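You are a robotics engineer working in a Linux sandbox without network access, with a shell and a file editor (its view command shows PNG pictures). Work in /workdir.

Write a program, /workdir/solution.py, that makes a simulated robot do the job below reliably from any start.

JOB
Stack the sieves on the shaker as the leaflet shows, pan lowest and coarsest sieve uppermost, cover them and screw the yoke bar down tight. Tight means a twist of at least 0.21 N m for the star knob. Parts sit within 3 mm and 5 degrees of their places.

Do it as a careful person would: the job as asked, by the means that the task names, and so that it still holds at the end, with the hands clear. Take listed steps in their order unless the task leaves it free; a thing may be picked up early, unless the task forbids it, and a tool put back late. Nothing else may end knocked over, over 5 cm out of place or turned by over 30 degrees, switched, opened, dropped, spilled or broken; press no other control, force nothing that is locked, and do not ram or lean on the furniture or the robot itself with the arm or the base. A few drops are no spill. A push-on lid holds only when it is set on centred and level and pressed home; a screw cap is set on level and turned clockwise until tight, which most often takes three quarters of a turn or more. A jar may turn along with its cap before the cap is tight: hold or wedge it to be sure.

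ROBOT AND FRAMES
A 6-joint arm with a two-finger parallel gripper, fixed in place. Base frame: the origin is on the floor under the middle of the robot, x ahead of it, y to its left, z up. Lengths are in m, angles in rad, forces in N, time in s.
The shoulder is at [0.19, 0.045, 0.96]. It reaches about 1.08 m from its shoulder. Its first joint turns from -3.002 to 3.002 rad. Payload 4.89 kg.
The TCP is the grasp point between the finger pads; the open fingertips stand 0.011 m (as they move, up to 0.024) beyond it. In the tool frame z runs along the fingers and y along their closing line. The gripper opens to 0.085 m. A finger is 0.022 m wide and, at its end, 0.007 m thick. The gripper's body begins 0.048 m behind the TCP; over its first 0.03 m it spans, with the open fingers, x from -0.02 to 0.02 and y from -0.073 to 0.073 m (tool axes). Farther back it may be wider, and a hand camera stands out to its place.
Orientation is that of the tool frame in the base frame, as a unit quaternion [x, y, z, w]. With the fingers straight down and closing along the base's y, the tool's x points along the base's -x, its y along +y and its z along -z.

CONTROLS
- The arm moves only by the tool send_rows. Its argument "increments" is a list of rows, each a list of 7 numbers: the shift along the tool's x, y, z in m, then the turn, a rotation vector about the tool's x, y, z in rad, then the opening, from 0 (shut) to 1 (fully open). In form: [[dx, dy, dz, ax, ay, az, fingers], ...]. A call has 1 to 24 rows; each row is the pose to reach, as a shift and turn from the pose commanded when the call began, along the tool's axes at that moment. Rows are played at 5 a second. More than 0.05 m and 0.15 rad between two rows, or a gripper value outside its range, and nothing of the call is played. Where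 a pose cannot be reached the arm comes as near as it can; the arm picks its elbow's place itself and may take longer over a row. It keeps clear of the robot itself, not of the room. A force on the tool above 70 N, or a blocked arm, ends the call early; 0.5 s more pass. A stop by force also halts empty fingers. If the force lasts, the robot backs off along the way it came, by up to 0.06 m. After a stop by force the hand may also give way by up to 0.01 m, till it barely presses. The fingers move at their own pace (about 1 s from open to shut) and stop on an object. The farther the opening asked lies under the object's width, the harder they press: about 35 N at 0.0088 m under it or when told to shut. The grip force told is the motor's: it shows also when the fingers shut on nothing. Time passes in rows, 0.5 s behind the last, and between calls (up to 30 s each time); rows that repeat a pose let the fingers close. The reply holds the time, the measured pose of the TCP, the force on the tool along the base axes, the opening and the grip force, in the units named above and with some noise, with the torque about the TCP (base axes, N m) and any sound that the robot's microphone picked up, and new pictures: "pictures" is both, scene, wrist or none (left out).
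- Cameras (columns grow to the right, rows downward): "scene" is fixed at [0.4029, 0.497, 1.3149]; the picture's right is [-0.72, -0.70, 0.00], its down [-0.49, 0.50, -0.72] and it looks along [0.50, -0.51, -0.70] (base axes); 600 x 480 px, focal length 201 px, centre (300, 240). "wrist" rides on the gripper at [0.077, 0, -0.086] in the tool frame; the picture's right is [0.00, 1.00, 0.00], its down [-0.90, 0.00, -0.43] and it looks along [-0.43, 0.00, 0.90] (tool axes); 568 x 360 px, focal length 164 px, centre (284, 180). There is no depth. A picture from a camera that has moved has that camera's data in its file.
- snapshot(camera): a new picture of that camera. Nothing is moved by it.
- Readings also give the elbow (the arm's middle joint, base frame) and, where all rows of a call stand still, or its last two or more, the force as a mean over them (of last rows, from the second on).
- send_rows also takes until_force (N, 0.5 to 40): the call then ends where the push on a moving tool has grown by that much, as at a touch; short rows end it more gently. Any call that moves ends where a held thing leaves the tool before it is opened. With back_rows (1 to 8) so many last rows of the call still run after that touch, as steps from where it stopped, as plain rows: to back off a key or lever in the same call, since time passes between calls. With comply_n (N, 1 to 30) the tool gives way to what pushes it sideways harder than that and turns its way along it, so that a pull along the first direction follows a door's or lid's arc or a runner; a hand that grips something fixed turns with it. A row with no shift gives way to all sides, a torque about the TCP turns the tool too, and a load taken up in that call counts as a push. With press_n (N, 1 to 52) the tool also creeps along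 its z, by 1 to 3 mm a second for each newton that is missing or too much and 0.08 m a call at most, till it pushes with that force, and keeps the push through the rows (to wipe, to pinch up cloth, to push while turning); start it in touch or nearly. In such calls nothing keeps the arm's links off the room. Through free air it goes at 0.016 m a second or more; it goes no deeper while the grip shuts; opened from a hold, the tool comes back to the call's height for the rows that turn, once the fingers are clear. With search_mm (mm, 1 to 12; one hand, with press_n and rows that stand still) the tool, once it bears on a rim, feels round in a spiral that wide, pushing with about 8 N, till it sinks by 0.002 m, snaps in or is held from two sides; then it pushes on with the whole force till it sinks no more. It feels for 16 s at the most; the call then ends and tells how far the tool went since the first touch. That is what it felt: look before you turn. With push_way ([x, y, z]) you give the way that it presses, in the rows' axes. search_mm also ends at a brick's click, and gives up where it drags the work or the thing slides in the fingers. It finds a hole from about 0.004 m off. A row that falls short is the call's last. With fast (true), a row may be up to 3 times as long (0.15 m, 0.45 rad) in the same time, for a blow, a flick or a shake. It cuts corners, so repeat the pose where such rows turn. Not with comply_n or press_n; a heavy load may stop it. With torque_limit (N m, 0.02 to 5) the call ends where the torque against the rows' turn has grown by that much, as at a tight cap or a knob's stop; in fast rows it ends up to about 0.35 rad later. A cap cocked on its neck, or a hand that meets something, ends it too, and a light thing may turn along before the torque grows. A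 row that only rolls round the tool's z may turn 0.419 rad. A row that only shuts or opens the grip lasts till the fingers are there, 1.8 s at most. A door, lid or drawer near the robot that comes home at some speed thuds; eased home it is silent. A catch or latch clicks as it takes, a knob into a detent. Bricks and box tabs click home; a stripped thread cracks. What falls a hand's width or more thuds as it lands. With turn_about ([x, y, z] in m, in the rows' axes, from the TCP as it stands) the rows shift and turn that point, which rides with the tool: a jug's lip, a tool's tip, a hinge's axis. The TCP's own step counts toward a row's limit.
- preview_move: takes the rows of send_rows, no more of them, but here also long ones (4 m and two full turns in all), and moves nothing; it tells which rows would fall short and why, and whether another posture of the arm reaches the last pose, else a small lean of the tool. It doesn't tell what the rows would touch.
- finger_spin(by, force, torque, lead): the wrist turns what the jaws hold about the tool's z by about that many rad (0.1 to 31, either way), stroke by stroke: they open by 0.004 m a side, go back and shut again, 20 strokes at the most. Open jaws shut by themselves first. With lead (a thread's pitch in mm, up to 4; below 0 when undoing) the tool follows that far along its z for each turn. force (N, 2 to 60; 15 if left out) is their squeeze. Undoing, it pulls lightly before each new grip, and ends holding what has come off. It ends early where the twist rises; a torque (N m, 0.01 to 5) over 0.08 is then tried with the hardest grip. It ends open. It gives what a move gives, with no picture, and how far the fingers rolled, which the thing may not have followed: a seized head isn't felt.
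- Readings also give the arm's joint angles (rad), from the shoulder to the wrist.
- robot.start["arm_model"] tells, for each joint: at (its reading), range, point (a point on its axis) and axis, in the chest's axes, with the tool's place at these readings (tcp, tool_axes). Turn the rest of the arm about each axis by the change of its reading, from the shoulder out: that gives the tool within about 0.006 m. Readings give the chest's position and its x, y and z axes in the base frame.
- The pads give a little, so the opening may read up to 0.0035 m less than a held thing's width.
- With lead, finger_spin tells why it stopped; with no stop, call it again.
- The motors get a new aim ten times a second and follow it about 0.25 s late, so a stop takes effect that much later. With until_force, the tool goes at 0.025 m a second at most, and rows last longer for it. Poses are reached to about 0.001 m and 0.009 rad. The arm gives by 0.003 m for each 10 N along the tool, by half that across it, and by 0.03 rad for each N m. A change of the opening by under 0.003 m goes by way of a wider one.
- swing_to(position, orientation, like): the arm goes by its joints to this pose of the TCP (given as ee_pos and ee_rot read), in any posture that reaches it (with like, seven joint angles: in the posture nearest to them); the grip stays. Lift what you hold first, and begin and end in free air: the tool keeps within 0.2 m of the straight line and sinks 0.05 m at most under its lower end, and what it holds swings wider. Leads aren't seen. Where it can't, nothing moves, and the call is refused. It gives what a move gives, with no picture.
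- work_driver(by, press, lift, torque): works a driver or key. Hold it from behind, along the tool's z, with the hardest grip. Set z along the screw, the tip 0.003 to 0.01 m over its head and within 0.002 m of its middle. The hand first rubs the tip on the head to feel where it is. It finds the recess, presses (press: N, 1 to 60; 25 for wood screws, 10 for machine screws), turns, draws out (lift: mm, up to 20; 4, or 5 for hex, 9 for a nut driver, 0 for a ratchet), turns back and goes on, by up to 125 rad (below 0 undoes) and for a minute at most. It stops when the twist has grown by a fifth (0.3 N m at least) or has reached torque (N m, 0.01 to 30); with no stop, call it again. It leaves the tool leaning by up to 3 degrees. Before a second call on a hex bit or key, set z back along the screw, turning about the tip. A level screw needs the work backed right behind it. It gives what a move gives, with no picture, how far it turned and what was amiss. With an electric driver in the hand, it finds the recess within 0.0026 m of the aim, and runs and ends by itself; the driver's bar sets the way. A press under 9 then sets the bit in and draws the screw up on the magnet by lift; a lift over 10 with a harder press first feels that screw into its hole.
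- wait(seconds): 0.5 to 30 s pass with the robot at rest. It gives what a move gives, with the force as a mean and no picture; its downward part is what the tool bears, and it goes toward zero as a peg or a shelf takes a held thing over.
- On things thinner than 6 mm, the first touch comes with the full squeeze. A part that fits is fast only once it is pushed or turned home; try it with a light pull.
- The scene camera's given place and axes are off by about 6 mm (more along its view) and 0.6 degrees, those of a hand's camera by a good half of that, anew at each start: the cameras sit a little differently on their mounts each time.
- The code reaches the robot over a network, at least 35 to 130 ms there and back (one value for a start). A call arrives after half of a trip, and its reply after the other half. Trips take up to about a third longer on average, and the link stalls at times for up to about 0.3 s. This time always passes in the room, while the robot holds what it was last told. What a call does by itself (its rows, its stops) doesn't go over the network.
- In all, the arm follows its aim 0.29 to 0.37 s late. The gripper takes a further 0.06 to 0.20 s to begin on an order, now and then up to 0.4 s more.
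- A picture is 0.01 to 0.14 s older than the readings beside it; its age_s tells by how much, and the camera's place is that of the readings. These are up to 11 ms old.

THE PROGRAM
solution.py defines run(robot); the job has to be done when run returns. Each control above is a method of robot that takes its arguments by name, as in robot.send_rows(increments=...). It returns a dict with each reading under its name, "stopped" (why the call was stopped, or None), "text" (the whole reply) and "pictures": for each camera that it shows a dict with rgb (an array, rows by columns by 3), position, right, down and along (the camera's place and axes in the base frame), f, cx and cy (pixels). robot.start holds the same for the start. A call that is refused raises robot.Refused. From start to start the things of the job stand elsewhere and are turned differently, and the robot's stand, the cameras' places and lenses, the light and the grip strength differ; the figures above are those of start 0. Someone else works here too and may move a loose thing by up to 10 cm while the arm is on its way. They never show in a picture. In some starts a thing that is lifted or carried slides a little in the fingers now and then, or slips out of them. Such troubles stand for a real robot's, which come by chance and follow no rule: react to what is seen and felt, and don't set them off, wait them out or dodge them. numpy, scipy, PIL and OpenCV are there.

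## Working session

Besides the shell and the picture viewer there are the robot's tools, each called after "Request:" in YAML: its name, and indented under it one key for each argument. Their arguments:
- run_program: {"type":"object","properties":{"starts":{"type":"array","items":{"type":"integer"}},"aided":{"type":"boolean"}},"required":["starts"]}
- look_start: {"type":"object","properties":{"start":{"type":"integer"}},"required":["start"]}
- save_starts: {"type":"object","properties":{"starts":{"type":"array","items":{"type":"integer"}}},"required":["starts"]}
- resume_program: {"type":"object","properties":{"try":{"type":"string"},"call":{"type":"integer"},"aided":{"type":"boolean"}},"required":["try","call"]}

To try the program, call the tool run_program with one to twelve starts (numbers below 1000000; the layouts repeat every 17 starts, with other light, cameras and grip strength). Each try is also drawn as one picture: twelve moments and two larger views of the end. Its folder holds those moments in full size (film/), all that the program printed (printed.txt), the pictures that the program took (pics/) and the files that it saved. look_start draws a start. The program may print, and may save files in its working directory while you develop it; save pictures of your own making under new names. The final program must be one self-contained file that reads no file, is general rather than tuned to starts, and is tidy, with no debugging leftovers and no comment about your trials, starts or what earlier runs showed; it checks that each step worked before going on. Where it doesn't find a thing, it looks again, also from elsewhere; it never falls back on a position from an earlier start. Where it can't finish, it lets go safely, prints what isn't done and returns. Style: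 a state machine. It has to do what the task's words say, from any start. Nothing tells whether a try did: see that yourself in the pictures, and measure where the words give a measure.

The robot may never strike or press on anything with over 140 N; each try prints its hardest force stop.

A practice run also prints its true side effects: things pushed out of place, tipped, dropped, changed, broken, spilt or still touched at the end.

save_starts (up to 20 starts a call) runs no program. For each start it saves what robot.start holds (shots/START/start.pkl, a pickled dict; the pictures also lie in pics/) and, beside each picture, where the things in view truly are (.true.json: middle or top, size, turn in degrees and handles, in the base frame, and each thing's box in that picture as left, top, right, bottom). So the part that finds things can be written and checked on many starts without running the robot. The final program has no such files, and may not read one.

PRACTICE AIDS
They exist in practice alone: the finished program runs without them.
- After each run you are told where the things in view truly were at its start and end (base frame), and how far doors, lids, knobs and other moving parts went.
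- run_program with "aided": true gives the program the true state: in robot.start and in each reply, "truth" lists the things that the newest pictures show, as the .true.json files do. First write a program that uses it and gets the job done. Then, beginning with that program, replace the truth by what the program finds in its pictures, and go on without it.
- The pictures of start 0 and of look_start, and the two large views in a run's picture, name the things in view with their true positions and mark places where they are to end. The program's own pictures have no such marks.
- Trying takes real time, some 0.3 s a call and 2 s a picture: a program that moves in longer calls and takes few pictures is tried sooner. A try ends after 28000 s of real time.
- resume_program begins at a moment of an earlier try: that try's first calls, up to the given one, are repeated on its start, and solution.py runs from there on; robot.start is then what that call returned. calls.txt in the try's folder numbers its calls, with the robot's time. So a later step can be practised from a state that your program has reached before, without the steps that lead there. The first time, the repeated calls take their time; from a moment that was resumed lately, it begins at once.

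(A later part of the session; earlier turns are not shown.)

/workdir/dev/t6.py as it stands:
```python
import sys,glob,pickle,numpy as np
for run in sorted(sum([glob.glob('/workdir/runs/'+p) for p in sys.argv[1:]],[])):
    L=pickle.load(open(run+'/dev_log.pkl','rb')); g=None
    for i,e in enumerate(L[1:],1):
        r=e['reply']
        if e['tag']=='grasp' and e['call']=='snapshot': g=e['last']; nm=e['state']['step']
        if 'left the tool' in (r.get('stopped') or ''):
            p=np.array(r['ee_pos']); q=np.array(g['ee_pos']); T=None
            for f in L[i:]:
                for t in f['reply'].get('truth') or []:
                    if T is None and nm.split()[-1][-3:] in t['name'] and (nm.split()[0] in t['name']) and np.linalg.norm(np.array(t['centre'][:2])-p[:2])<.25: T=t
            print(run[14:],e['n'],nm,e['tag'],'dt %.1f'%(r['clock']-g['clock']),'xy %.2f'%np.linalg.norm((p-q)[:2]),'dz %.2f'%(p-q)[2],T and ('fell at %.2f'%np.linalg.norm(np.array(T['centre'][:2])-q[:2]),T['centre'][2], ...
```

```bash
                    p=Part(KNOB,at_height(t['centre'],.758),along_axis(-UP)); t0=time.time(); g=S.grasp_pose(p); grip=compose(inverse(g),p.pose); print('head',grip[0]+grip[1][:,2]*.013,'tip',fingertip_depth(.0315),'pitch',np.degrees(np.arctan2(g[1][2,0],-g[1][2,2])))
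                    S.loose=[p]; d=S.set_down_pose(p,grip,g[1]); q=Part(KNOB,*compose(d,grip)); print(q.place,np.degrees(q.tilt),np.degrees(np.arctan2(d[1][2,0],-d[1][2,2])),time.time()-t0)
                    S.loose=[q]; q.axes=along_axis(q.axes[:,2]); g=S.grasp_pose(q); grip=compose(inverse(g),q.pose); d=S.set_down_pose(q,grip,g[1]); u=Part(KNOB,*compose(d,grip)); print(np.degrees(np.arctan2(g[1][2,0],-g[1][2,2])),u.place,u.standing,np.degrees(np.arctan2(d[1][2,0],-d[1][2,2])))
E
python3 dev/t8.py; dev/build.sh
```

```text
6 159 [(np.float64(0.78), 1), (np.float64(0.32), -1)] | 6 188 [(np.float64(0.81), 1), (np.float64(0.31), -1)] | 7 170 [(np.float64(0.77), 1), (np.float64(0.25), -1)] | 7 199 [(np.float64(0.73), 1), (np.float64(0.2), -1)] | 8 160 [(np.float64(0.58), 1), (np.float64(0.16), -1)] | 8 189 [(np.float64(0.79), 1), (np.float64(0.3), -1)] | 9 174 [(np.float64(0.81), 1), (np.float64(0.39), -1)] | 9 186 [(np.float64(0.72), 1), (np.float64(0.22), -1)] | 9 215 [(np.float64(0.84), 1), (np.float64(0.24), -1)] | 10 190 [(np.float64(0.69), 1), (np.float64(0.26), -1)] | 10 202 [(np.float64(0.81), 1), (np.float64(0.42), -1)] | 10 232 [(np.float64(0.79), 1), (np.float64(0.25), -1)] | 11 199 [(np.float64(0.66), 1), (np.float64(0.3), -1)] | 11 208 [(np.float64(0.57), 1), (np.float64(0.29), -1)] | 11 211 [(np.float64(0.69), 1), (np.float64(0.34), -1)] | 11 223 [(np.float64(0.66), 1), (np.float64(0.25), -1)] | 11 252 [(np.float64(0.74), 1), (np.float64(0.26), -1)] | 12 196 [(np.float64(0.67), 1), (np.float64(0.2), -1)] | 12 208 [(np.float64(0.81), 1), (np.float64(0.35), -1)] | 12 270 [(np.float64(0.82), 1), (np.float64(0.38), -1)] | 12 300 [(np.float64(0.83), 1), (np.float64(0.36), -1)] | 13 159 [(np.float64(0.65), 1), (np.float64(0.21), -1)] | 13 177 [(np.float64(0.81),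 1), (np.float64(0.37), -1)] | 13 180 [(np.float64(0.75), 1), (np.float64(0.3), -1)] | 13 217 [(np.float64(0.87), 1), (np.float64(0.39), -1)] | 14 184 [(np.float64(0.69), 1), (np.float64(0.24), -1)] | 14 214 [(np.float64(0.86), 1), (np.float64(0.36), -1)] | 15 164 [(np.float64(0.85), 1), (np.float64(0.45), -1)] | 15 176 [(np.float64(0.8), 1), (np.float64(0.32), -1)] | 15 182 [(np.float64(0.81), 1), (np.float64(0.36), -1)] | 15 188 [(np.float64(0.78), 1), (np.float64(0.33), -1)] | 15 194 [(np.float64(0.84), 1), (np.float64(0.39), -1)] | 15 200 [(np.float64(0.84), 1), (np.float64(0.41), -1)] | 15 206 [(np.float64(0.85), 1), (np.float64(0.4), -1)] | 15 212 [(np.float64(0.76), 1), (np.float64(0.28), -1)] | 16 161 [(np.float64(0.77), 1), (np.float64(0.37), -1)] | 16 173 [(np.float64(0.77), 1), (np.float64(0.32), -1)] | 16 202 [(np.float64(0.75), 1), (np.float64(0.29), -1)] | 
UD 245 [(np.float64(0.78), -1), (np.float64(0.38), 1)] 0.38333333333333336
[array([0.416 , 0.1691, 0.749 ]), array([0.3575, 0.1616, 0.749 ]), array([0.5555, 0.0776, 0.749 ])] [0.421, 0.171, 0.749]
head [0.0068 0.     0.0205] tip 0.022214636678200693 pitch -29.999999999999996
[0.4155 0.175  0.7555] 90.00000000000003 59.999999999999986 0.059546470642089844
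-29.999999999999996 [0.4155 0.175  0.74  ] True 60.000000000000036

UD 272 [(np.float64(0.82), -1), (np.float64(0.37), 1)] 0.36666666666666664
[array([0.4179, 0.1728, 0.749 ]), array([0.3564, 0.1593, 0.749 ])] [0.421, 0.171, 0.749]
head [0.0068 0.     0.0205] tip 0.022214636678200693 pitch -29.999999999999996
[0.4155 0.175  0.7555] 90.00000000000003 59.999999999999986 0.05283808708190918
-29.999999999999996 [0.4155 0.175  0.74  ] True 60.000000000000036

UD 299 [(np.float64(0.83), -1), (np.float64(0.37), 1)] 0.4166666666666667
[array([0.4171, 0.1696, 0.749 ]), array([0.3571, 0.1591, 0.749 ])] [0.421, 0.171, 0.749]
head [0.0068 0.     0.0205] tip 0.022214636678200693 pitch -29.999999999999996
[0.4155 0.175  0.7555] 90.00000000000003 59.999999999999986 0.053290605545043945
-29.999999999999996 [0.4155 0.175  0.74  ] True 60.000000000000036

UD 326 [(np.float64(0.7), -1), (np.float64(0.27), 1)] 0.4666666666666667
[array([0.4123, 0.1702, 0.749 ]), array([0.3538, 0.1597, 0.749 ])] [0.421, 0.171, 0.749]
head [0.0068 0.     0.0205] tip 0.022214636678200693 pitch -29.999999999999996
[0.4155 0.175  0.7555] 90.00000000000003 59.999999999999986 0.05742955207824707
-29.999999999999996 [0.4155 0.175  0.74  ] True 60.000000000000036

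UD 397 [(np.float64(0.82), -1), (np.float64(0.38), 1)] 0.4166666666666667
[array([0.4165, 0.1706, 0.749 ])] [0.421, 0.171, 0.749]
head [0.0068 0.     0.0205] tip 0.022214636678200693 pitch -29.999999999999996
[0.4155 0.175  0.7555] 90.00000000000003 59.999999999999986 0.05948805809020996
-29.999999999999996 [0.4155 0.175  0.74  ] True 60.000000000000036

UD 424 [(np.float64(0.81), -1), (np.float64(0.36), 1)] 0.36666666666666664
[array([0.4154, 0.1707, 0.749 ])] [0.421, 0.171, 0.749]
head [0.0068 0.     0.0205] tip 0.022214636678200693 pitch -29.999999999999996
[0.4155 0.175  0.7555] 90.00000000000003 59.999999999999986 0.059812068939208984
-29.999999999999996 [0.4155 0.175  0.74  ] True 60.000000000000036

UD 473 [(np.float64(0.84), -1), (np.float64(0.36), 1)] 0.38333333333333336
[array([0.4177, 0.171 , 0.749 ])] [0.421, 0.171, 0.749]
head [0.0068 0.     0.0205] tip 0.022214636678200693 pitch -29.999999999999996
[0.4155 0.175  0.7555] 90.00000000000003 59.999999999999986 0.05985236167907715
-29.999999999999996 [0.4155 0.175  0.74  ] True 60.000000000000036

UD 500 [(np.float64(0.8), -1), (np.float64(0.37), 1)] 0.4166666666666667
[array([0.4171, 0.1714, 0.749 ])] [0.421, 0.171, 0.749]
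head [0.0068 0.     0.0205] tip 0.022214636678200693 pitch -29.999999999999996
[0.4155 0.175  0.7555] 90.00000000000003 59.999999999999986 0.058682918548583984
-29.999999999999996 [0.4155 0.175  0.74  ] True 60.000000000000036

UD 549 [(np.float64(0.75), -1), (np.float64(0.38), 1)] 0.4
[array([0.4182, 0.1736, 0.749 ])] [0.421, 0.171, 0.749]
head [0.0068 0.     0.0205] tip 0.022214636678200693 pitch -29.999999999999996
[0.4155 0.175  0.7555] 90.00000000000003 59.999999999999986 0.0600433349609375
-29.999999999999996 [0.4155 0.175  0.74  ] True 60.000000000000036

UD 576 [(np.float64(0.83), -1), (np.float64(0.39), 1)] 0.4
[array([0.417 , 0.1695, 0.749 ])] [0.421, 0.171, 0.749]
head [0.0068 0.     0.0205] tip 0.022214636678200693 pitch -29.999999999999996
[0.4155 0.175  0.7555] 90.00000000000003 59.999999999999986 0.05648469924926758
-29.999999999999996 [0.4155 0.175  0.74  ] True 60.000000000000036

UD 625 [(np.float64(0.82), -1), (np.float64(0.37), 1)] 0.38333333333333336
[array([0.4174, 0.1715, 0.749 ])] [0.421, 0.171, 0.749]
head [0.0068 0.     0.0205] tip 0.022214636678200693 pitch -29.999999999999996
[0.4155 0.175  0.7555] 90.00000000000003 59.999999999999986 0.06410527229309082
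-29.999999999999996 [0.4155 0.175  0.74  ] True 60.000000000000036

UD 652 [(np.float64(0.82), -1), (np.float64(0.36), 1)] 0.3333333333333333
[array([0.4176, 0.1716, 0.749 ])] [0.421, 0.171, 0.749]
head [0.0068 0.     0.0205] tip 0.022214636678200693 pitch -29.999999999999996
[0.4155 0.175  0.7555] 90.00000000000003 59.999999999999986 0.0650489330291748
-29.999999999999996 [0.4155 0.175  0.74  ] True 60.000000000000036

UD 232 [(np.float64(0.76), -1), (np.float64(0.24), 1)] 0.6333333333333333
[array([0.4891, 0.2889, 0.749 ]), array([0.5956, 0.0699, 0.803 ]), array([0.5341, 0.1224, 0.749 ])] [0.58, 0.406, 0.749]
head [0.0068 0.     0.0205] tip 0.022214636678200693 pitch -29.999999999999996
[0.5073 0.3383 0.7555] 90.00000000000003 59.999999999999986 0.06767153739929199
-29.999999999999996 [0.5073 0.3383 0.74  ] True 60.000000000000036

UD 259 [(np.float64(0.0), 1), (np.float64(0.0), -1)] 0.0
[array([0.4828, 0.2904, 0.749 ]), array([0.5908, 0.1479, 0.803 ]), array([0.5728, 0.1659, 0.749 ])] [0.58, 0.406, 0.749]
head [0.0068 0.     0.0205] tip 0.022214636678200693 pitch -29.999999999999996
[0.5073 0.3383 0.7555] 90.00000000000003 59.999999999999986 0.06444644927978516
-29.999999999999996 [0.5073 0.3383 0.74  ] True 60.000000000000036

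UD 295 [(np.float64(0.8), -1), (np.float64(0.34), 1)] 0.4166666666666667
[array([0.5781, 0.408 , 0.749 ]), array([0.7296, 0.54  , 0.749 ])] [0.58, 0.406, 0.749]
head [0.0068 0.     0.0205] tip 0.022214636678200693 pitch -29.999999999999996
[0.5073 0.3383 0.7555] 90.00000000000003 59.999999999999986 0.060411930084228516
-29.999999999999996 [0.5073 0.3383 0.74  ] True 60.000000000000036

UD 322 [(np.float64(0.77), -1), (np.float64(0.31), 1)] 0.35
[array([0.5753, 0.402 , 0.749 ]), array([0.7298, 0.54  , 0.749 ]), array([0.6833, 0.342 , 0.749 ])] [0.58, 0.406, 0.749]
head [0.0068 0.     0.0205] tip 0.022214636678200693 pitch -29.999999999999996
[0.5073 0.3383 0.7555] 90.00000000000003 59.999999999999986 0.06004452705383301
-29.999999999999996 [0.5073 0.3383 0.74  ] True 60.000000000000036

UD 349 [(np.float64(0.82), -1), (np.float64(0.33), 1)] 0.4
[array([0.5761, 0.4026, 0.749 ]), array([0.7321, 0.5376, 0.749 ])] [0.58, 0.406, 0.749]
head [0.0068 0.     0.0205] tip 0.022214636678200693 pitch -29.999999999999996
[0.5073 0.3383 0.7555] 90.00000000000003 59.999999999999986 0.06111717224121094
-29.999999999999996 [0.5073 0.3383 0.74  ] True 60.000000000000036

UD 376 [(np.float64(0.83), -1), (np.float64(0.36), 1)] 0.4166666666666667
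[array([0.577 , 0.4024, 0.749 ]), array([0.73  , 0.5389, 0.749 ])] [0.58, 0.406, 0.749]
head [0.0068 0.     0.0205] tip 0.022214636678200693 pitch -29.999999999999996
[0.5073 0.3383 0.7555] 90.00000000000003 59.999999999999986 0.05423235893249512
-29.999999999999996 [0.5073 0.3383 0.74  ] True 60.000000000000036

UD 403 [(np.float64(0.78), -1), (np.float64(0.34), 1)] 0.4166666666666667
[array([0.5751, 0.4033, 0.749 ]), array([0.7296, 0.5398, 0.749 ]), array([0.6831, 0.3418, 0.749 ])] [0.58, 0.406, 0.749]
head [0.0068 0.     0.0205] tip 0.022214636678200693 pitch -29.999999999999996
[0.5073 0.3383 0.7555] 90.00000000000003 59.999999999999986 0.05399203300476074
-29.999999999999996 [0.5073 0.3383 0.74  ] True 60.000000000000036

UD 431 [(np.float64(0.79), -1), (np.float64(0.34), 1)] 0.38333333333333336
[array([0.5776, 0.4041, 0.749 ]), array([0.7306, 0.5391, 0.749 ]), array([0.6826, 0.3426, 0.749 ])] [0.58, 0.406, 0.749]
head [0.0068 0.     0.0205] tip 0.022214636678200693 pitch -29.999999999999996
[0.5073 0.3383 0.7555] 90.00000000000003 59.999999999999986 0.05444931983947754
-29.999999999999996 [0.5073 0.3383 0.74  ] True 60.000000000000036

UD 458 [(np.float64(0.81), -1), (np.float64(0.34), 1)] 0.35
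[array([0.5775, 0.4039, 0.749 ]), array([0.7305, 0.5389, 0.749 ])] [0.58, 0.406, 0.749]
head [0.0068 0.     0.0205] tip 0.022214636678200693 pitch -29.999999999999996
[0.5073 0.3383 0.7555] 90.00000000000003 59.999999999999986 0.05729794502258301
-29.999999999999996 [0.5073 0.3383 0.74  ] True 60.000000000000036

UD 485 [(np.float64(0.79), -1), (np.float64(0.33), 1)] 0.43333333333333335
[array([0.577 , 0.4055, 0.749 ])] [0.58, 0.406, 0.749]
head [0.0068 0.     0.0205] tip 0.022214636678200693 pitch -29.999999999999996
[0.5073 0.3383 0.7555] 90.00000000000003 59.999999999999986 0.06281328201293945
-29.999999999999996 [0.5073 0.3383 0.74  ] True 60.000000000000036

UD 512 [(np.float64(0.8), -1), (np.float64(0.36), 1)] 0.4166666666666667
[array([0.5797, 0.4031, 0.749 ]), array([0.7297, 0.5396, 0.749 ]), array([0.6847, 0.3416, 0.749 ])] [0.58, 0.406, 0.749]
head [0.0068 0.     0.0205] tip 0.022214636678200693 pitch -29.999999999999996
[0.5073 0.3383 0.7555] 90.00000000000003 59.999999999999986 0.05742144584655762
-29.999999999999996 [0.5073 0.3383 0.74  ] True 60.000000000000036

UD 539 [(np.float64(0.79), -1), (np.float64(0.35), 1)] 0.4
[array([0.5746, 0.4032, 0.749 ]), array([0.7306, 0.5382, 0.749 ])] [0.58, 0.406, 0.749]
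head [0.0068 0.     0.0205] tip 0.022214636678200693 pitch -29.999999999999996
[0.5073 0.3383 0.7555] 90.00000000000003 59.999999999999986 0.05702471733093262
-29.999999999999996 [0.5073 0.3383 0.74  ] True 60.000000000000036

UD 566 [(np.float64(0.83), -1), (np.float64(0.34), 1)] 0.45
[array([0.576 , 0.4054, 0.749 ]), array([0.7305, 0.5389, 0.749 ])] [0.58, 0.406, 0.749]
head [0.0068 0.     0.0205] tip 0.022214636678200693 pitch -29.999999999999996
[0.5073 0.3383 0.7555] 90.00000000000003 59.999999999999986 0.06509876251220703
-29.999999999999996 [0.5073 0.3383 0.74  ] True 60.000000000000036

UD 594 [(np.float64(0.73), -1), (np.float64(0.3), 1)] 0.2833333333333333
[array([0.5758, 0.403 , 0.749 ]), array([0.7303, 0.5395, 0.749 ]), array([0.6778, 0.349 , 0.749 ])] [0.58, 0.406, 0.749]
head [0.0068 0.     0.0205] tip 0.022214636678200693 pitch -29.999999999999996
[0.5073 0.3383 0.7555] 90.00000000000003 59.999999999999986 0.06228327751159668
-29.999999999999996 [0.5073 0.3383 0.74  ] True 60.000000000000036

UD 621 [(np.float64(0.81), -1), (np.float64(0.37), 1)] 0.35
[array([0.5806, 0.4047, 0.749 ]), array([0.7306, 0.5382, 0.749 ])] [0.58, 0.406, 0.749]
head [0.0068 0.     0.0205] tip 0.022214636678200693 pitch -29.999999999999996
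[0.5073 0.3383 0.7555] 90.00000000000003 59.999999999999986 0.06266474723815918
-29.999999999999996 [0.5073 0.3383 0.74  ] True 60.000000000000036
1951 solution.py
```

Request:
run_program:
  starts: [0,2,5,15,12,1,17,19,20,21,22,23]
  aided: true

```text
start 0: the program ran to its end; ended at 1547 s after 648 calls; force stops 0; side effects: none; picture: runs/022_start0/film.png
truly, at the start (base frame, m): catch pan middle [1.007, -0.261, 0.757], turned -133.0 degrees; dust sieve middle [0.507, 0.257, 0.757], turned -138.0 degrees; sand sieve middle [0.621, -0.176, 0.757], turned -120.0 degrees; grit sieve middle [0.572, 0.362, 0.757], turned -165.0 degrees; gravel sieve middle [0.869, -0.379, 0.757], turned -61.0 degrees; sieve cover middle [0.539, -0.06, 0.755], turned -42.0 degrees; yoke bar middle [0.796, -0.15, 0.748], turned 73.0 degrees; star knob middle [0.471, 0.165, 0.749], turned -11.0 degrees; star knob middle [0.357, 0.161, 0.749], turned 127.0 degrees
truly, at the end (base frame, m): catch pan middle [0.67, 0.034, 0.81], turned 153.0 degrees; dust sieve middle [0.67, 0.034, 0.835], turned 146.0 degrees; sand sieve middle [0.67, 0.033, 0.86], turned -165.0 degrees; grit sieve middle [0.671, 0.033, 0.885], turned 106.0 degrees; gravel sieve middle [0.67, 0.033, 0.91], turned -68.0 degrees; sieve cover middle [0.67, 0.033, 0.934], turned -97.0 degrees; yoke bar middle [0.67, 0.034, 0.958], turned 135.0 degrees; star knob middle [0.714, -0.01, 0.975], turned -52.0 degrees; star knob middle [0.423, 0.183, 0.755], turned 131.0 degrees
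pan: the hand leans too much to fit it
pan: it slipped out of the fingers
pan: there is no room to take hold of it
pan: the hand leans too much to fit it
pan: it slipped out of the fingers
pan: the fingers did not get hold of it
pan: the hand leans too much to fit it
pan: it slipped out of the fingers
gravel sieve: it slipped out of the fingers
cover: it slipped out of the fingers
star knob: it slipped out of the fingers
star knob: it is not upright yet
star knob: it is not upright yet
star knob: it is not upright yet
star knob: it is not upright yet
star knob: it is not upright yet
star knob: it is not upright yet
star knob: it is not upright yet
star knob: it is not upright yet
star knob: it is not upright yet
star knob: it is not upright yet
star knob: it is not upright yet
star knob: it is not upright yet
star knob: it is not upright yet
star knob: it is not upright yet
Cannot go on: it is not upright yet
Not done: fit the star knob

start 2: the program ran to its end; ended at 851 s after 240 calls; force stops 0; side effects: none; picture: runs/022_start2/film.png
truly, at the start (base frame, m): catch pan middle [0.743, -0.264, 0.757], turned -56.0 degrees; dust sieve middle [0.622, 0.295, 0.757], turned 105.0 degrees; sand sieve middle [0.865, -0.049, 0.757], turned 39.0 degrees; grit sieve middle [0.398, 0.374, 0.757], turned -59.0 degrees; gravel sieve middle [0.682, -0.139, 0.757], turned -133.0 degrees; sieve cover middle [0.535, -0.063, 0.755], turned 25.0 degrees; yoke bar middle [0.952, -0.156, 0.748], turned -124.0 degrees; star knob middle [0.526, 0.201, 0.749], turned 24.0 degrees; star knob middle [0.484, 0.292, 0.749], turned -5.0 degrees
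truly, at the end (base frame, m): catch pan middle [0.635, 0.069, 0.81], turned -92.0 degrees; dust sieve middle [0.634, 0.07, 0.835], turned 59.0 degrees; sand sieve middle [0.635, 0.07, 0.86], turned -6.0 degrees; grit sieve middle [0.635, 0.07, 0.885], turned -158.0 degrees; gravel sieve middle [0.635, 0.069, 0.91], turned -152.0 degrees; sieve cover middle [0.634, 0.069, 0.934], turned 28.0 degrees; yoke bar middle [0.634, 0.07, 0.958], turned 135.0 degrees; star knob middle [0.679, 0.026, 0.975], turned 16.0 degrees; star knob middle [0.591, 0.113, 0.975], turned -47.0 degrees; leaflet middle [0.857, 0.311, 0.873], turned -47.0 degrees
pan: it slipped out of the fingers

start 5: the program ran to its end; ended at 944 s after 282 calls; force stops 0; side effects: none; picture: runs/022_start5/film.png
truly, at the start (base frame, m): catch pan middle [0.566, -0.085, 0.757], turned 139.0 degrees; dust sieve middle [0.219, 0.315, 0.757], turned -146.0 degrees; sand sieve middle [0.718, 0.103, 0.757], turned 54.0 degrees; grit sieve middle [0.353, 0.114, 0.757], turned 5.0 degrees; gravel sieve middle [0.456, -0.003, 0.757], turned 52.0 degrees; sieve cover middle [0.338, 0.442, 0.755], turned -32.0 degrees; yoke bar middle [0.796, -0.093, 0.748], turned -72.0 degrees; star knob middle [0.526, 0.346, 0.749], turned 76.0 degrees; star knob middle [0.472, 0.457, 0.749], turned -124.0 degrees
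truly, at the end (base frame, m): catch pan middle [0.529, 0.176, 0.81], turned 119.0 degrees; dust sieve middle [0.529, 0.176, 0.835], turned 107.0 degrees; sand sieve middle [0.529, 0.176, 0.86], turned 79.0 degrees; grit sieve middle [0.529, 0.176, 0.885], turned -52.0 degrees; gravel sieve middle [0.529, 0.175, 0.91], turned 12.0 degrees; sieve cover middle [0.528, 0.176, 0.934], turned -132.0 degrees; yoke bar middle [0.53, 0.176, 0.958], turned -45.0 degrees; star knob middle [0.573, 0.132, 0.975], turned 48.0 degrees; star knob middle [0.485, 0.219, 0.975], turned -176.0 degrees; leaflet middle [0.804, 0.377, 0.873], turned -33.0 degrees
cover: it slipped out of the fingers
yoke bar: it slipped out of the fingers
star knob: the hand leans too much to fit it

start 15: the program ran to its end; ended at 894 s after 260 calls; force stops 0; side effects: none; picture: runs/022_start15/film.png
truly, at the start (base frame, m): catch pan middle [0.808, 0.075, 0.757], turned 65.0 degrees; dust sieve middle [0.412, 0.308, 0.757], turned -147.0 degrees; sand sieve middle [0.493, 0.042, 0.757], turned 82.0 degrees; grit sieve middle [0.486, 0.544, 0.757], turned -173.0 degrees; gravel sieve middle [0.665, -0.078, 0.757], turned -138.0 degrees; sieve cover middle [0.346, 0.143, 0.755], turned -12.0 degrees; yoke bar middle [0.864, -0.032, 0.748], turned -117.0 degrees; star knob middle [0.4, 0.425, 0.749], turned 174.0 degrees; star knob middle [0.652, 0.333, 0.749], turned -77.0 degrees
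truly, at the end (base frame, m): catch pan middle [0.6, 0.176, 0.81], turned 44.0 degrees; dust sieve middle [0.6, 0.176, 0.835], turned 128.0 degrees; sand sieve middle [0.6, 0.176, 0.86], turned 16.0 degrees; grit sieve middle [0.599, 0.176, 0.885], turned 88.0 degrees; gravel sieve middle [0.599, 0.176, 0.91], turned -150.0 degrees; sieve cover middle [0.599, 0.175, 0.934], turned -31.0 degrees; yoke bar middle [0.599, 0.176, 0.958], turned 135.0 degrees; star knob middle [0.556, 0.219, 0.975], turned 109.0 degrees; star knob middle [0.643, 0.132, 0.975], turned -16.0 degrees; leaflet middle [0.863, 0.368, 0.873], turned -36.0 degrees
star knob: the hand leans too much to fit it

start 12: the program ran to its end; ended at 922 s after 276 calls; force stops 0; side effects: none; picture: runs/022_start12/film.png
truly, at the start (base frame, m): catch pan middle [0.849, -0.281, 0.757], turned -156.0 degrees; dust sieve middle [0.572, -0.018, 0.757], turned -74.0 degrees; sand sieve middle [0.872, -0.046, 0.757], turned -75.0 degrees; grit sieve middle [0.434, 0.403, 0.757], turned -30.0 degrees; gravel sieve middle [0.741, -0.154, 0.757], turned 133.0 degrees; sieve cover middle [0.413, 0.2, 0.755], turned 145.0 degrees; yoke bar middle [0.944, -0.176, 0.748], turned 174.0 degrees; star knob middle [0.499, 0.325, 0.749], turned 10.0 degrees; star knob middle [0.642, 0.303, 0.749], turned -175.0 degrees
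truly, at the end (base frame, m): catch pan middle [0.671, 0.105, 0.81], turned -174.0 degrees; dust sieve middle [0.671, 0.105, 0.835], turned -152.0 degrees; sand sieve middle [0.671, 0.106, 0.86], turned -108.0 degrees; grit sieve middle [0.671, 0.106, 0.885], turned -126.0 degrees; gravel sieve middle [0.67, 0.105, 0.91], turned 113.0 degrees; sieve cover middle [0.67, 0.106, 0.934], turned 124.0 degrees; yoke bar middle [0.67, 0.106, 0.958], turned 135.0 degrees; star knob middle [0.626, 0.149, 0.975], turned -37.0 degrees; star knob middle [0.714, 0.061, 0.975], turned 137.0 degrees; leaflet middle [0.965, 0.264, 0.873], turned -40.0 degrees
sand sieve: it slipped out of the fingers
grit sieve: it slipped out of the fingers
cover: it slipped out of the fingers
star knob: the hand leans too much to fit it

start 1: the program ran to its end; ended at 838 s after 238 calls; force stops 0; side effects: none; picture: runs/022_start1/film.png
truly, at the start (base frame, m): catch pan middle [0.85, -0.13, 0.757], turned -96.0 degrees; dust sieve middle [0.473, 0.332, 0.757], turned -41.0 degrees; sand sieve middle [0.945, 0.036, 0.757], turned 54.0 degrees; grit sieve middle [0.304, 0.262, 0.757], turned -104.0 degrees; gravel sieve middle [0.581, 0.021, 0.757], turned -52.0 degrees; sieve cover middle [0.426, 0.204, 0.755], turned -121.0 degrees; yoke bar middle [0.744, 0.044, 0.748], turned 40.0 degrees; star knob middle [0.345, 0.357, 0.749], turned 25.0 degrees; star knob middle [0.38, 0.525, 0.749], turned -45.0 degrees
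truly, at the end (base frame, m): catch pan middle [0.635, 0.211, 0.81], turned -125.0 degrees; dust sieve middle [0.635, 0.211, 0.835], turned -125.0 degrees; sand sieve middle [0.635, 0.211, 0.86], turned -13.0 degrees; grit sieve middle [0.635, 0.211, 0.885], turned 167.0 degrees; gravel sieve middle [0.635, 0.21, 0.91], turned -92.0 degrees; sieve cover middle [0.635, 0.21, 0.934], turned -159.0 degrees; yoke bar middle [0.635, 0.211, 0.958], turned -45.0 degrees; star knob middle [0.679, 0.167, 0.975], turned -23.0 degrees; star knob middle [0.591, 0.255, 0.975], turned -106.0 degrees; leaflet middle [0.736, 0.39, 0.873], turned -32.0 degrees
cover: the fingers did not get hold of it

start 17: the program ran to its end; ended at 917 s after 257 calls; force stops 0; side effects: none; picture: runs/022_start17/film.png
truly, at the start (base frame, m): catch pan middle [1.007, -0.261, 0.757], turned -133.0 degrees; dust sieve middle [0.507, 0.256, 0.757], turned -138.0 degrees; sand sieve middle [0.621, -0.176, 0.757], turned -120.0 degrees; grit sieve middle [0.572, 0.361, 0.757], turned -166.0 degrees; gravel sieve middle [0.869, -0.379, 0.757], turned -61.0 degrees; sieve cover middle [0.539, -0.06, 0.755], turned -42.0 degrees; yoke bar middle [0.796, -0.15, 0.748], turned 73.0 degrees; star knob middle [0.471, 0.165, 0.749], turned -11.0 degrees; star knob middle [0.357, 0.161, 0.749], turned 127.0 degrees
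truly, at the end (base frame, m): catch pan middle [0.67, 0.033, 0.81], turned -157.0 degrees; dust sieve middle [0.671, 0.033, 0.835], turned 146.0 degrees; sand sieve middle [0.67, 0.033, 0.86], turned -149.0 degrees; grit sieve middle [0.67, 0.033, 0.885], turned 104.0 degrees; gravel sieve middle [0.671, 0.033, 0.91], turned -103.0 degrees; sieve cover middle [0.67, 0.034, 0.934], turned -52.0 degrees; yoke bar middle [0.67, 0.033, 0.958], turned 135.0 degrees; star knob middle [0.714, -0.01, 0.975], turned -48.0 degrees; star knob middle [0.626, 0.078, 0.975], turned 103.0 degrees; leaflet middle [0.887, 0.128, 0.873], turned -45.0 degrees
pan: the hand leans too much to fit it
sand sieve: the fingers did not get hold of it

start 19: the program ran to its end; ended at 881 s after 256 calls; force stops 0; side effects: none; picture: runs/022_start19/film.png
truly, at the start (base frame, m): catch pan middle [0.743, -0.264, 0.757], turned -56.0 degrees; dust sieve middle [0.622, 0.295, 0.757], turned 105.0 degrees; sand sieve middle [0.865, -0.049, 0.757], turned 39.0 degrees; grit sieve middle [0.398, 0.374, 0.757], turned -59.0 degrees; gravel sieve middle [0.682, -0.139, 0.757], turned -133.0 degrees; sieve cover middle [0.535, -0.063, 0.755], turned 25.0 degrees; yoke bar middle [0.952, -0.156, 0.748], turned -124.0 degrees; star knob middle [0.526, 0.201, 0.749], turned 24.0 degrees; star knob middle [0.484, 0.292, 0.749], turned -5.0 degrees
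truly, at the end (base frame, m): catch pan middle [0.635, 0.069, 0.81], turned -80.0 degrees; dust sieve middle [0.634, 0.07, 0.835], turned 61.0 degrees; sand sieve middle [0.635, 0.069, 0.86], turned -8.0 degrees; grit sieve middle [0.635, 0.069, 0.885], turned -161.0 degrees; gravel sieve middle [0.634, 0.07, 0.91], turned -154.0 degrees; sieve cover middle [0.634, 0.07, 0.934], turned 25.0 degrees; yoke bar middle [0.634, 0.07, 0.958], turned 135.0 degrees; star knob middle [0.679, 0.026, 0.975], turned -11.0 degrees; star knob middle [0.591, 0.113, 0.975], turned -47.0 degrees; leaflet middle [0.857, 0.311, 0.873], turned -47.0 degrees
grit sieve: the hand met something
star knob: it slipped out of the fingers

start 20: the program ran to its end; ended at 901 s after 251 calls; force stops 0; side effects: none; picture: runs/022_start20/film.png
truly, at the start (base frame, m): catch pan middle [0.887, -0.302, 0.757], turned 2.0 degrees; dust sieve middle [0.354, 0.224, 0.757], turned 50.0 degrees; sand sieve middle [0.772, -0.112, 0.757], turned 170.0 degrees; grit sieve middle [0.416, 0.346, 0.757], turned 110.0 degrees; gravel sieve middle [0.606, -0.042, 0.757], turned 67.0 degrees; sieve cover middle [0.471, 0.073, 0.755], turned 62.0 degrees; yoke bar middle [0.817, 0.151, 0.748], turned -51.0 degrees; star knob middle [0.591, 0.321, 0.749], turned -80.0 degrees; star knob middle [0.514, 0.381, 0.749], turned -108.0 degrees
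truly, at the end (base frame, m): catch pan middle [0.671, 0.105, 0.81], turned -38.0 degrees; dust sieve middle [0.671, 0.104, 0.835], turned -27.0 degrees; sand sieve middle [0.67, 0.104, 0.86], turned 135.0 degrees; grit sieve middle [0.67, 0.104, 0.885], turned 19.0 degrees; gravel sieve middle [0.67, 0.104, 0.91], turned -3.0 degrees; sieve cover middle [0.67, 0.105, 0.934], turned 52.0 degrees; yoke bar middle [0.67, 0.104, 0.958], turned -45.0 degrees; star knob middle [0.714, 0.061, 0.975], turned -131.0 degrees; star knob middle [0.626, 0.148, 0.975], turned -160.0 degrees; leaflet middle [0.893, 0.322, 0.873], turned -43.0 degrees
yoke bar: the hand leans too much to fit it
star knob: the hand leans too much to fit it

start 21: the program ran to its end; ended at 891 s after 241 calls; force stops 0; side effects: none; picture: runs/022_start21/film.png
truly, at the start (base frame, m): catch pan middle [1.031, -0.079, 0.757], turned -95.0 degrees; dust sieve middle [0.528, 0.287, 0.757], turned 158.0 degrees; sand sieve middle [0.547, -0.018, 0.757], turned 96.0 degrees; grit sieve middle [0.309, 0.259, 0.757], turned -156.0 degrees; gravel sieve middle [0.689, -0.085, 0.757], turned 112.0 degrees; sieve cover middle [0.421, 0.124, 0.755], turned 6.0 degrees; yoke bar middle [0.854, -0.082, 0.748], turned 47.0 degrees; star knob middle [0.422, 0.46, 0.749], turned 80.0 degrees; star knob middle [0.397, 0.398, 0.749], turned -26.0 degrees
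truly, at the end (base frame, m): catch pan middle [0.635, 0.141, 0.81], turned -117.0 degrees; dust sieve middle [0.634, 0.141, 0.835], turned 82.0 degrees; sand sieve middle [0.634, 0.14, 0.86], turned 27.0 degrees; grit sieve middle [0.635, 0.14, 0.885], turned 116.0 degrees; gravel sieve middle [0.635, 0.141, 0.91], turned 92.0 degrees; sieve cover middle [0.635, 0.14, 0.934], turned -14.0 degrees; yoke bar middle [0.634, 0.14, 0.958], turned -45.0 degrees; star knob middle [0.591, 0.184, 0.975], turned 24.0 degrees; star knob middle [0.679, 0.096, 0.975], turned -93.0 degrees; leaflet middle [0.877, 0.257, 0.873], turned -54.0 degrees
pan: the hand leans too much to fit it

start 22: the program ran to its end; ended at 912 s after 267 calls; force stops 0; side effects: none; picture: runs/022_start22/film.png
truly, at the start (base frame, m): catch pan middle [0.566, -0.085, 0.757], turned 139.0 degrees; dust sieve middle [0.219, 0.315, 0.757], turned -146.0 degrees; sand sieve middle [0.718, 0.103, 0.757], turned 54.0 degrees; grit sieve middle [0.353, 0.114, 0.757], turned 5.0 degrees; gravel sieve middle [0.456, -0.003, 0.757], turned 52.0 degrees; sieve cover middle [0.338, 0.442, 0.755], turned -32.0 degrees; yoke bar middle [0.796, -0.093, 0.748], turned -72.0 degrees; star knob middle [0.526, 0.346, 0.749], turned 76.0 degrees; star knob middle [0.472, 0.457, 0.749], turned -124.0 degrees
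truly, at the end (base frame, m): catch pan middle [0.528, 0.175, 0.81], turned 110.0 degrees; dust sieve middle [0.528, 0.174, 0.835], turned 104.0 degrees; sand sieve middle [0.528, 0.175, 0.86], turned 56.0 degrees; grit sieve middle [0.528, 0.174, 0.885], turned -64.0 degrees; gravel sieve middle [0.528, 0.174, 0.91], turned 10.0 degrees; sieve cover middle [0.528, 0.174, 0.934], turned -92.0 degrees; yoke bar middle [0.528, 0.176, 0.958], turned -45.0 degrees; star knob middle [0.573, 0.132, 0.975], turned 58.0 degrees; star knob middle [0.485, 0.219, 0.975], turned -156.0 degrees; leaflet middle [0.804, 0.377, 0.873], turned -33.0 degrees
dust sieve: it slipped out of the fingers
sand sieve: it slipped out of the fingers
star knob: the hand leans too much to fit it

start 23: the program ran to its end; ended at 853 s after 238 calls; force stops 0; side effects: none; picture: runs/022_start23/film.png
truly, at the start (base frame, m): catch pan middle [0.802, -0.16, 0.757], turned 93.0 degrees; dust sieve middle [0.381, 0.296, 0.757], turned -27.0 degrees; sand sieve middle [0.738, -0.027, 0.757], turned 59.0 degrees; grit sieve middle [0.219, 0.341, 0.757], turned -24.0 degrees; gravel sieve middle [0.509, -0.04, 0.757], turned 75.0 degrees; sieve cover middle [0.321, 0.519, 0.755], turned -47.0 degrees; yoke bar middle [0.866, 0.032, 0.748], turned -37.0 degrees; star knob middle [0.266, 0.186, 0.749], turned 10.0 degrees; star knob middle [0.358, 0.085, 0.749], turned -69.0 degrees
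truly, at the end (base frame, m): catch pan middle [0.564, 0.14, 0.81], turned 62.0 degrees; dust sieve middle [0.564, 0.14, 0.835], turned -112.0 degrees; sand sieve middle [0.564, 0.14, 0.86], turned 34.0 degrees; grit sieve middle [0.564, 0.14, 0.885], turned -133.0 degrees; gravel sieve middle [0.564, 0.14, 0.91], turned 14.0 degrees; sieve cover middle [0.564, 0.14, 0.934], turned -117.0 degrees; yoke bar middle [0.565, 0.14, 0.958], turned -45.0 degrees; star knob middle [0.52, 0.184, 0.975], turned -11.0 degrees; star knob middle [0.608, 0.096, 0.975], turned -92.0 degrees; leaflet middle [0.82, 0.363, 0.873], turned -53.0 degrees
```

```bash
cd /workdir; awk '/PRINT star knob: it slipped/{f=1} f' runs/022_start0/dev_log.txt | cut -c1-240 | head -44; python3 dev/t6.py '022*'
```

```text
 336 t= 878.3 PRINT star knob: it slipped out of the fingers
 336 t= 878.3 == approach star knob
 339 t= 880.8     fit 2 q 0.383 [0.4154 0.1900 0.7400] moved(tool) [-0.0056 0.0046 -0.0000] rot [0.0, 0.0, 0.0] truth star knob d=[-0.0026 0.0020 0.0000] tilt 180
 339 t= 880.8     fit 2 q 0.133 [0.2377 0.1146 0.7400] moved(tool) [-0.0076 0.0024 -0.0000] rot [0.0, 0.0, 0.0] truth star knob d=[-0.1803 -0.0734 0.0000] tilt 180
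 339 t= 880.8 == examine star knob
 348 t= 898.4     locate from [0.4137 0.1845 0.7490] score 0.792 middle [0.4179 0.1868 0.7502] axis [0.0283 0.0283 -0.9992] truth star knob d=[-0.0001 -0.0012 0.0012] tilt 180
 348 t= 898.4 == approach star knob
 350 t= 906.9 == grasp star knob
 356 t= 917.0 == set_down star knob
 359 t= 927.8     send_rows {'until_force': 3.0} stopped: stopped in row 4: touch sound: None [0.4357 0.1938 0.7615] 0.032 [0.1, -0.7, 0.8] [0.05, 0.01, -0.02] 
 361 t= 931.1 PRINT star knob: it is not upright yet
 361 t= 931.1 == examine star knob
 370 t= 948.1     locate from [0.4222 0.1825 0.7575] score 0.629 middle [0.4222 0.1825 0.7557] axis [-0.7688 -0.6394 -0.0068] truth star knob d=[0.0002 -0.0005 -0.0003] tilt 90
 370 t= 948.1     cpu 2.249
 370 t= 948.1 == approach star knob
 372 t= 957.9 == grasp star knob
 378 t= 967.9 == set_down star knob
 381 t= 975.9     send_rows {'until_force': 3.0} stopped: stopped in row 4: touch sound: None [0.4189 0.1802 0.7743] 0.032 [-0.8, 0.3, 0.7] [-0.01, -0.01, -0.02] 
 383 t= 979.2 PRINT star knob: it is not upright yet
 383 t= 979.2 == examine star knob
 392 t= 995.4     locate from [0.4225 0.1834 0.7554] score 0.618 middle [0.4243 0.1816 0.7568] axis [-0.7851 -0.6193 0.0074] truth star knob d=[0.0003 -0.0004 0.0008] tilt 90
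 392 t= 995.4     cpu 2.520
 392 t= 995.4 == approach star knob
 394 t=1005.5 == grasp star knob
 400 t=1015.5 == set_down star knob
 403 t=1023.7     send_rows {'until_force': 3.0} stopped: stopped in row 5: touch sound: None [0.4195 0.1809 0.7739] 0.032 [0.1, -0.1, 0.6] [-0.02, -0.01, -0.02] 
 405 t=1027.0 PRINT star knob: it is not upright yet
 405 t=1027.0 == examine star knob
 414 t=1043.2     locate from [0.4225 0.1830 0.7557] score 0.646 middle [0.4237 0.1812 0.7557] axis [-0.7311 -0.6816 0.0298] truth star knob d=[-0.0003 0.0002 -0.0003] tilt 90
 414 t=1043.2 == approach star knob
 416 t=1052.4 == grasp star knob
 422 t=1062.4 == set_down star knob
 425 t=1070.4     send_rows {'until_force': 3.0} stopped: stopped in row 4: touch sound: None [0.4196 0.1806 0.7740] 0.031 [0.3, 1.0, 0.6] [0.02, 0.01, 0.03] 
 427 t=1073.9 PRINT star knob: it is not upright yet
 427 t=1073.9 == examine star knob
 436 t=1090.0     locate from [0.4226 0.1833 0.7555] score 0.654 middle [0.4235 0.1830 0.7543] axis [-0.7602 -0.6494 0.0189] truth star knob d=[0.0005 -0.0000 -0.0007] tilt 90
 436 t=1090.0 == approach star knob
 438 t=1099.3 == grasp star knob
 444 t=1109.3 == set_down star knob
 447 t=1117.3     send_rows {'until_force': 3.0} stopped: stopped in row 4: touch sound: None [0.4200 0.1811 0.7733] 0.031 [0.6, 0.3, 0.9] [0.01, -0.01, 0.0] 
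 449 t=1120.6 PRINT star knob: it is not upright yet
 449 t=1120.6 == examine star knob
 458 t=1136.9     locate from [0.4232 0.1839 0.7557] score 0.621 middle [0.4232 0.1830 0.7539] axis [-0.8125 -0.5826 0.0189] truth star knob d=[0.0002 -0.0000 -0.0011] tilt 90
 458 t=1136.9 == approach star knob
022_start0 40 pan set_down dt 4.5 xy 0.13 dz 0.06 ('fell at 0.03', 0.757, 0)
022_start0 88 pan set_down dt 4.2 xy 0.09 dz 0.06 ('fell at 0.04', 0.757, 0)
022_start0 124 pan carry dt 5.3 xy 0.01 dz 0.21 ('fell at 0.08', 0.757, 0)
022_start0 217 gravel sieve carry dt 4.6 xy 0.16 dz 0.06 ('fell at 0.02', 0.757, 0)
022_start0 249 cover carry dt 4.9 xy 0.03 dz 0.17 ('fell at 0.04', 0.755, 0)
022_start0 334 star knob grasp dt 2.5 xy 0.00 dz 0.06 ('fell at 0.07', 0.749, 180)
022_start12 79 sand sieve grasp dt 4.8 xy 0.00 dz 0.06 ('fell at 0.00', 0.757, 0)
022_start12 109 grit sieve grasp dt 2.4 xy 0.00 dz 0.06 ('fell at 0.04', 0.757, 0)
022_start12 158 cover carry dt 4.7 xy 0.15 dz 0.06 ('fell at 0.04', 0.756, 0)
022_start19 183 star knob carry dt 9.9 xy 0.28 dz 0.21 ('fell at 0.27', 0.749, 0)
022_start2 40 pan carry dt 5.0 xy 0.00 dz 0.19 ('fell at 0.03', 0.757, 0)
022_start22 58 dust sieve grasp dt 2.5 xy 0.00 dz 0.06 ('fell at 0.04', 0.757, 0)
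022_start22 88 sand sieve carry dt 5.3 xy 0.00 dz 0.23 ('fell at 0.04', 0.757, 0)
022_start5 145 cover carry dt 5.3 xy 0.20 dz 0.06 ('fell at 0.12', 0.755, 0)
022_start5 187 yoke bar grasp dt 2.7 xy 0.00 dz 0.06 ('fell at 0.00', 0.748, 0)
```

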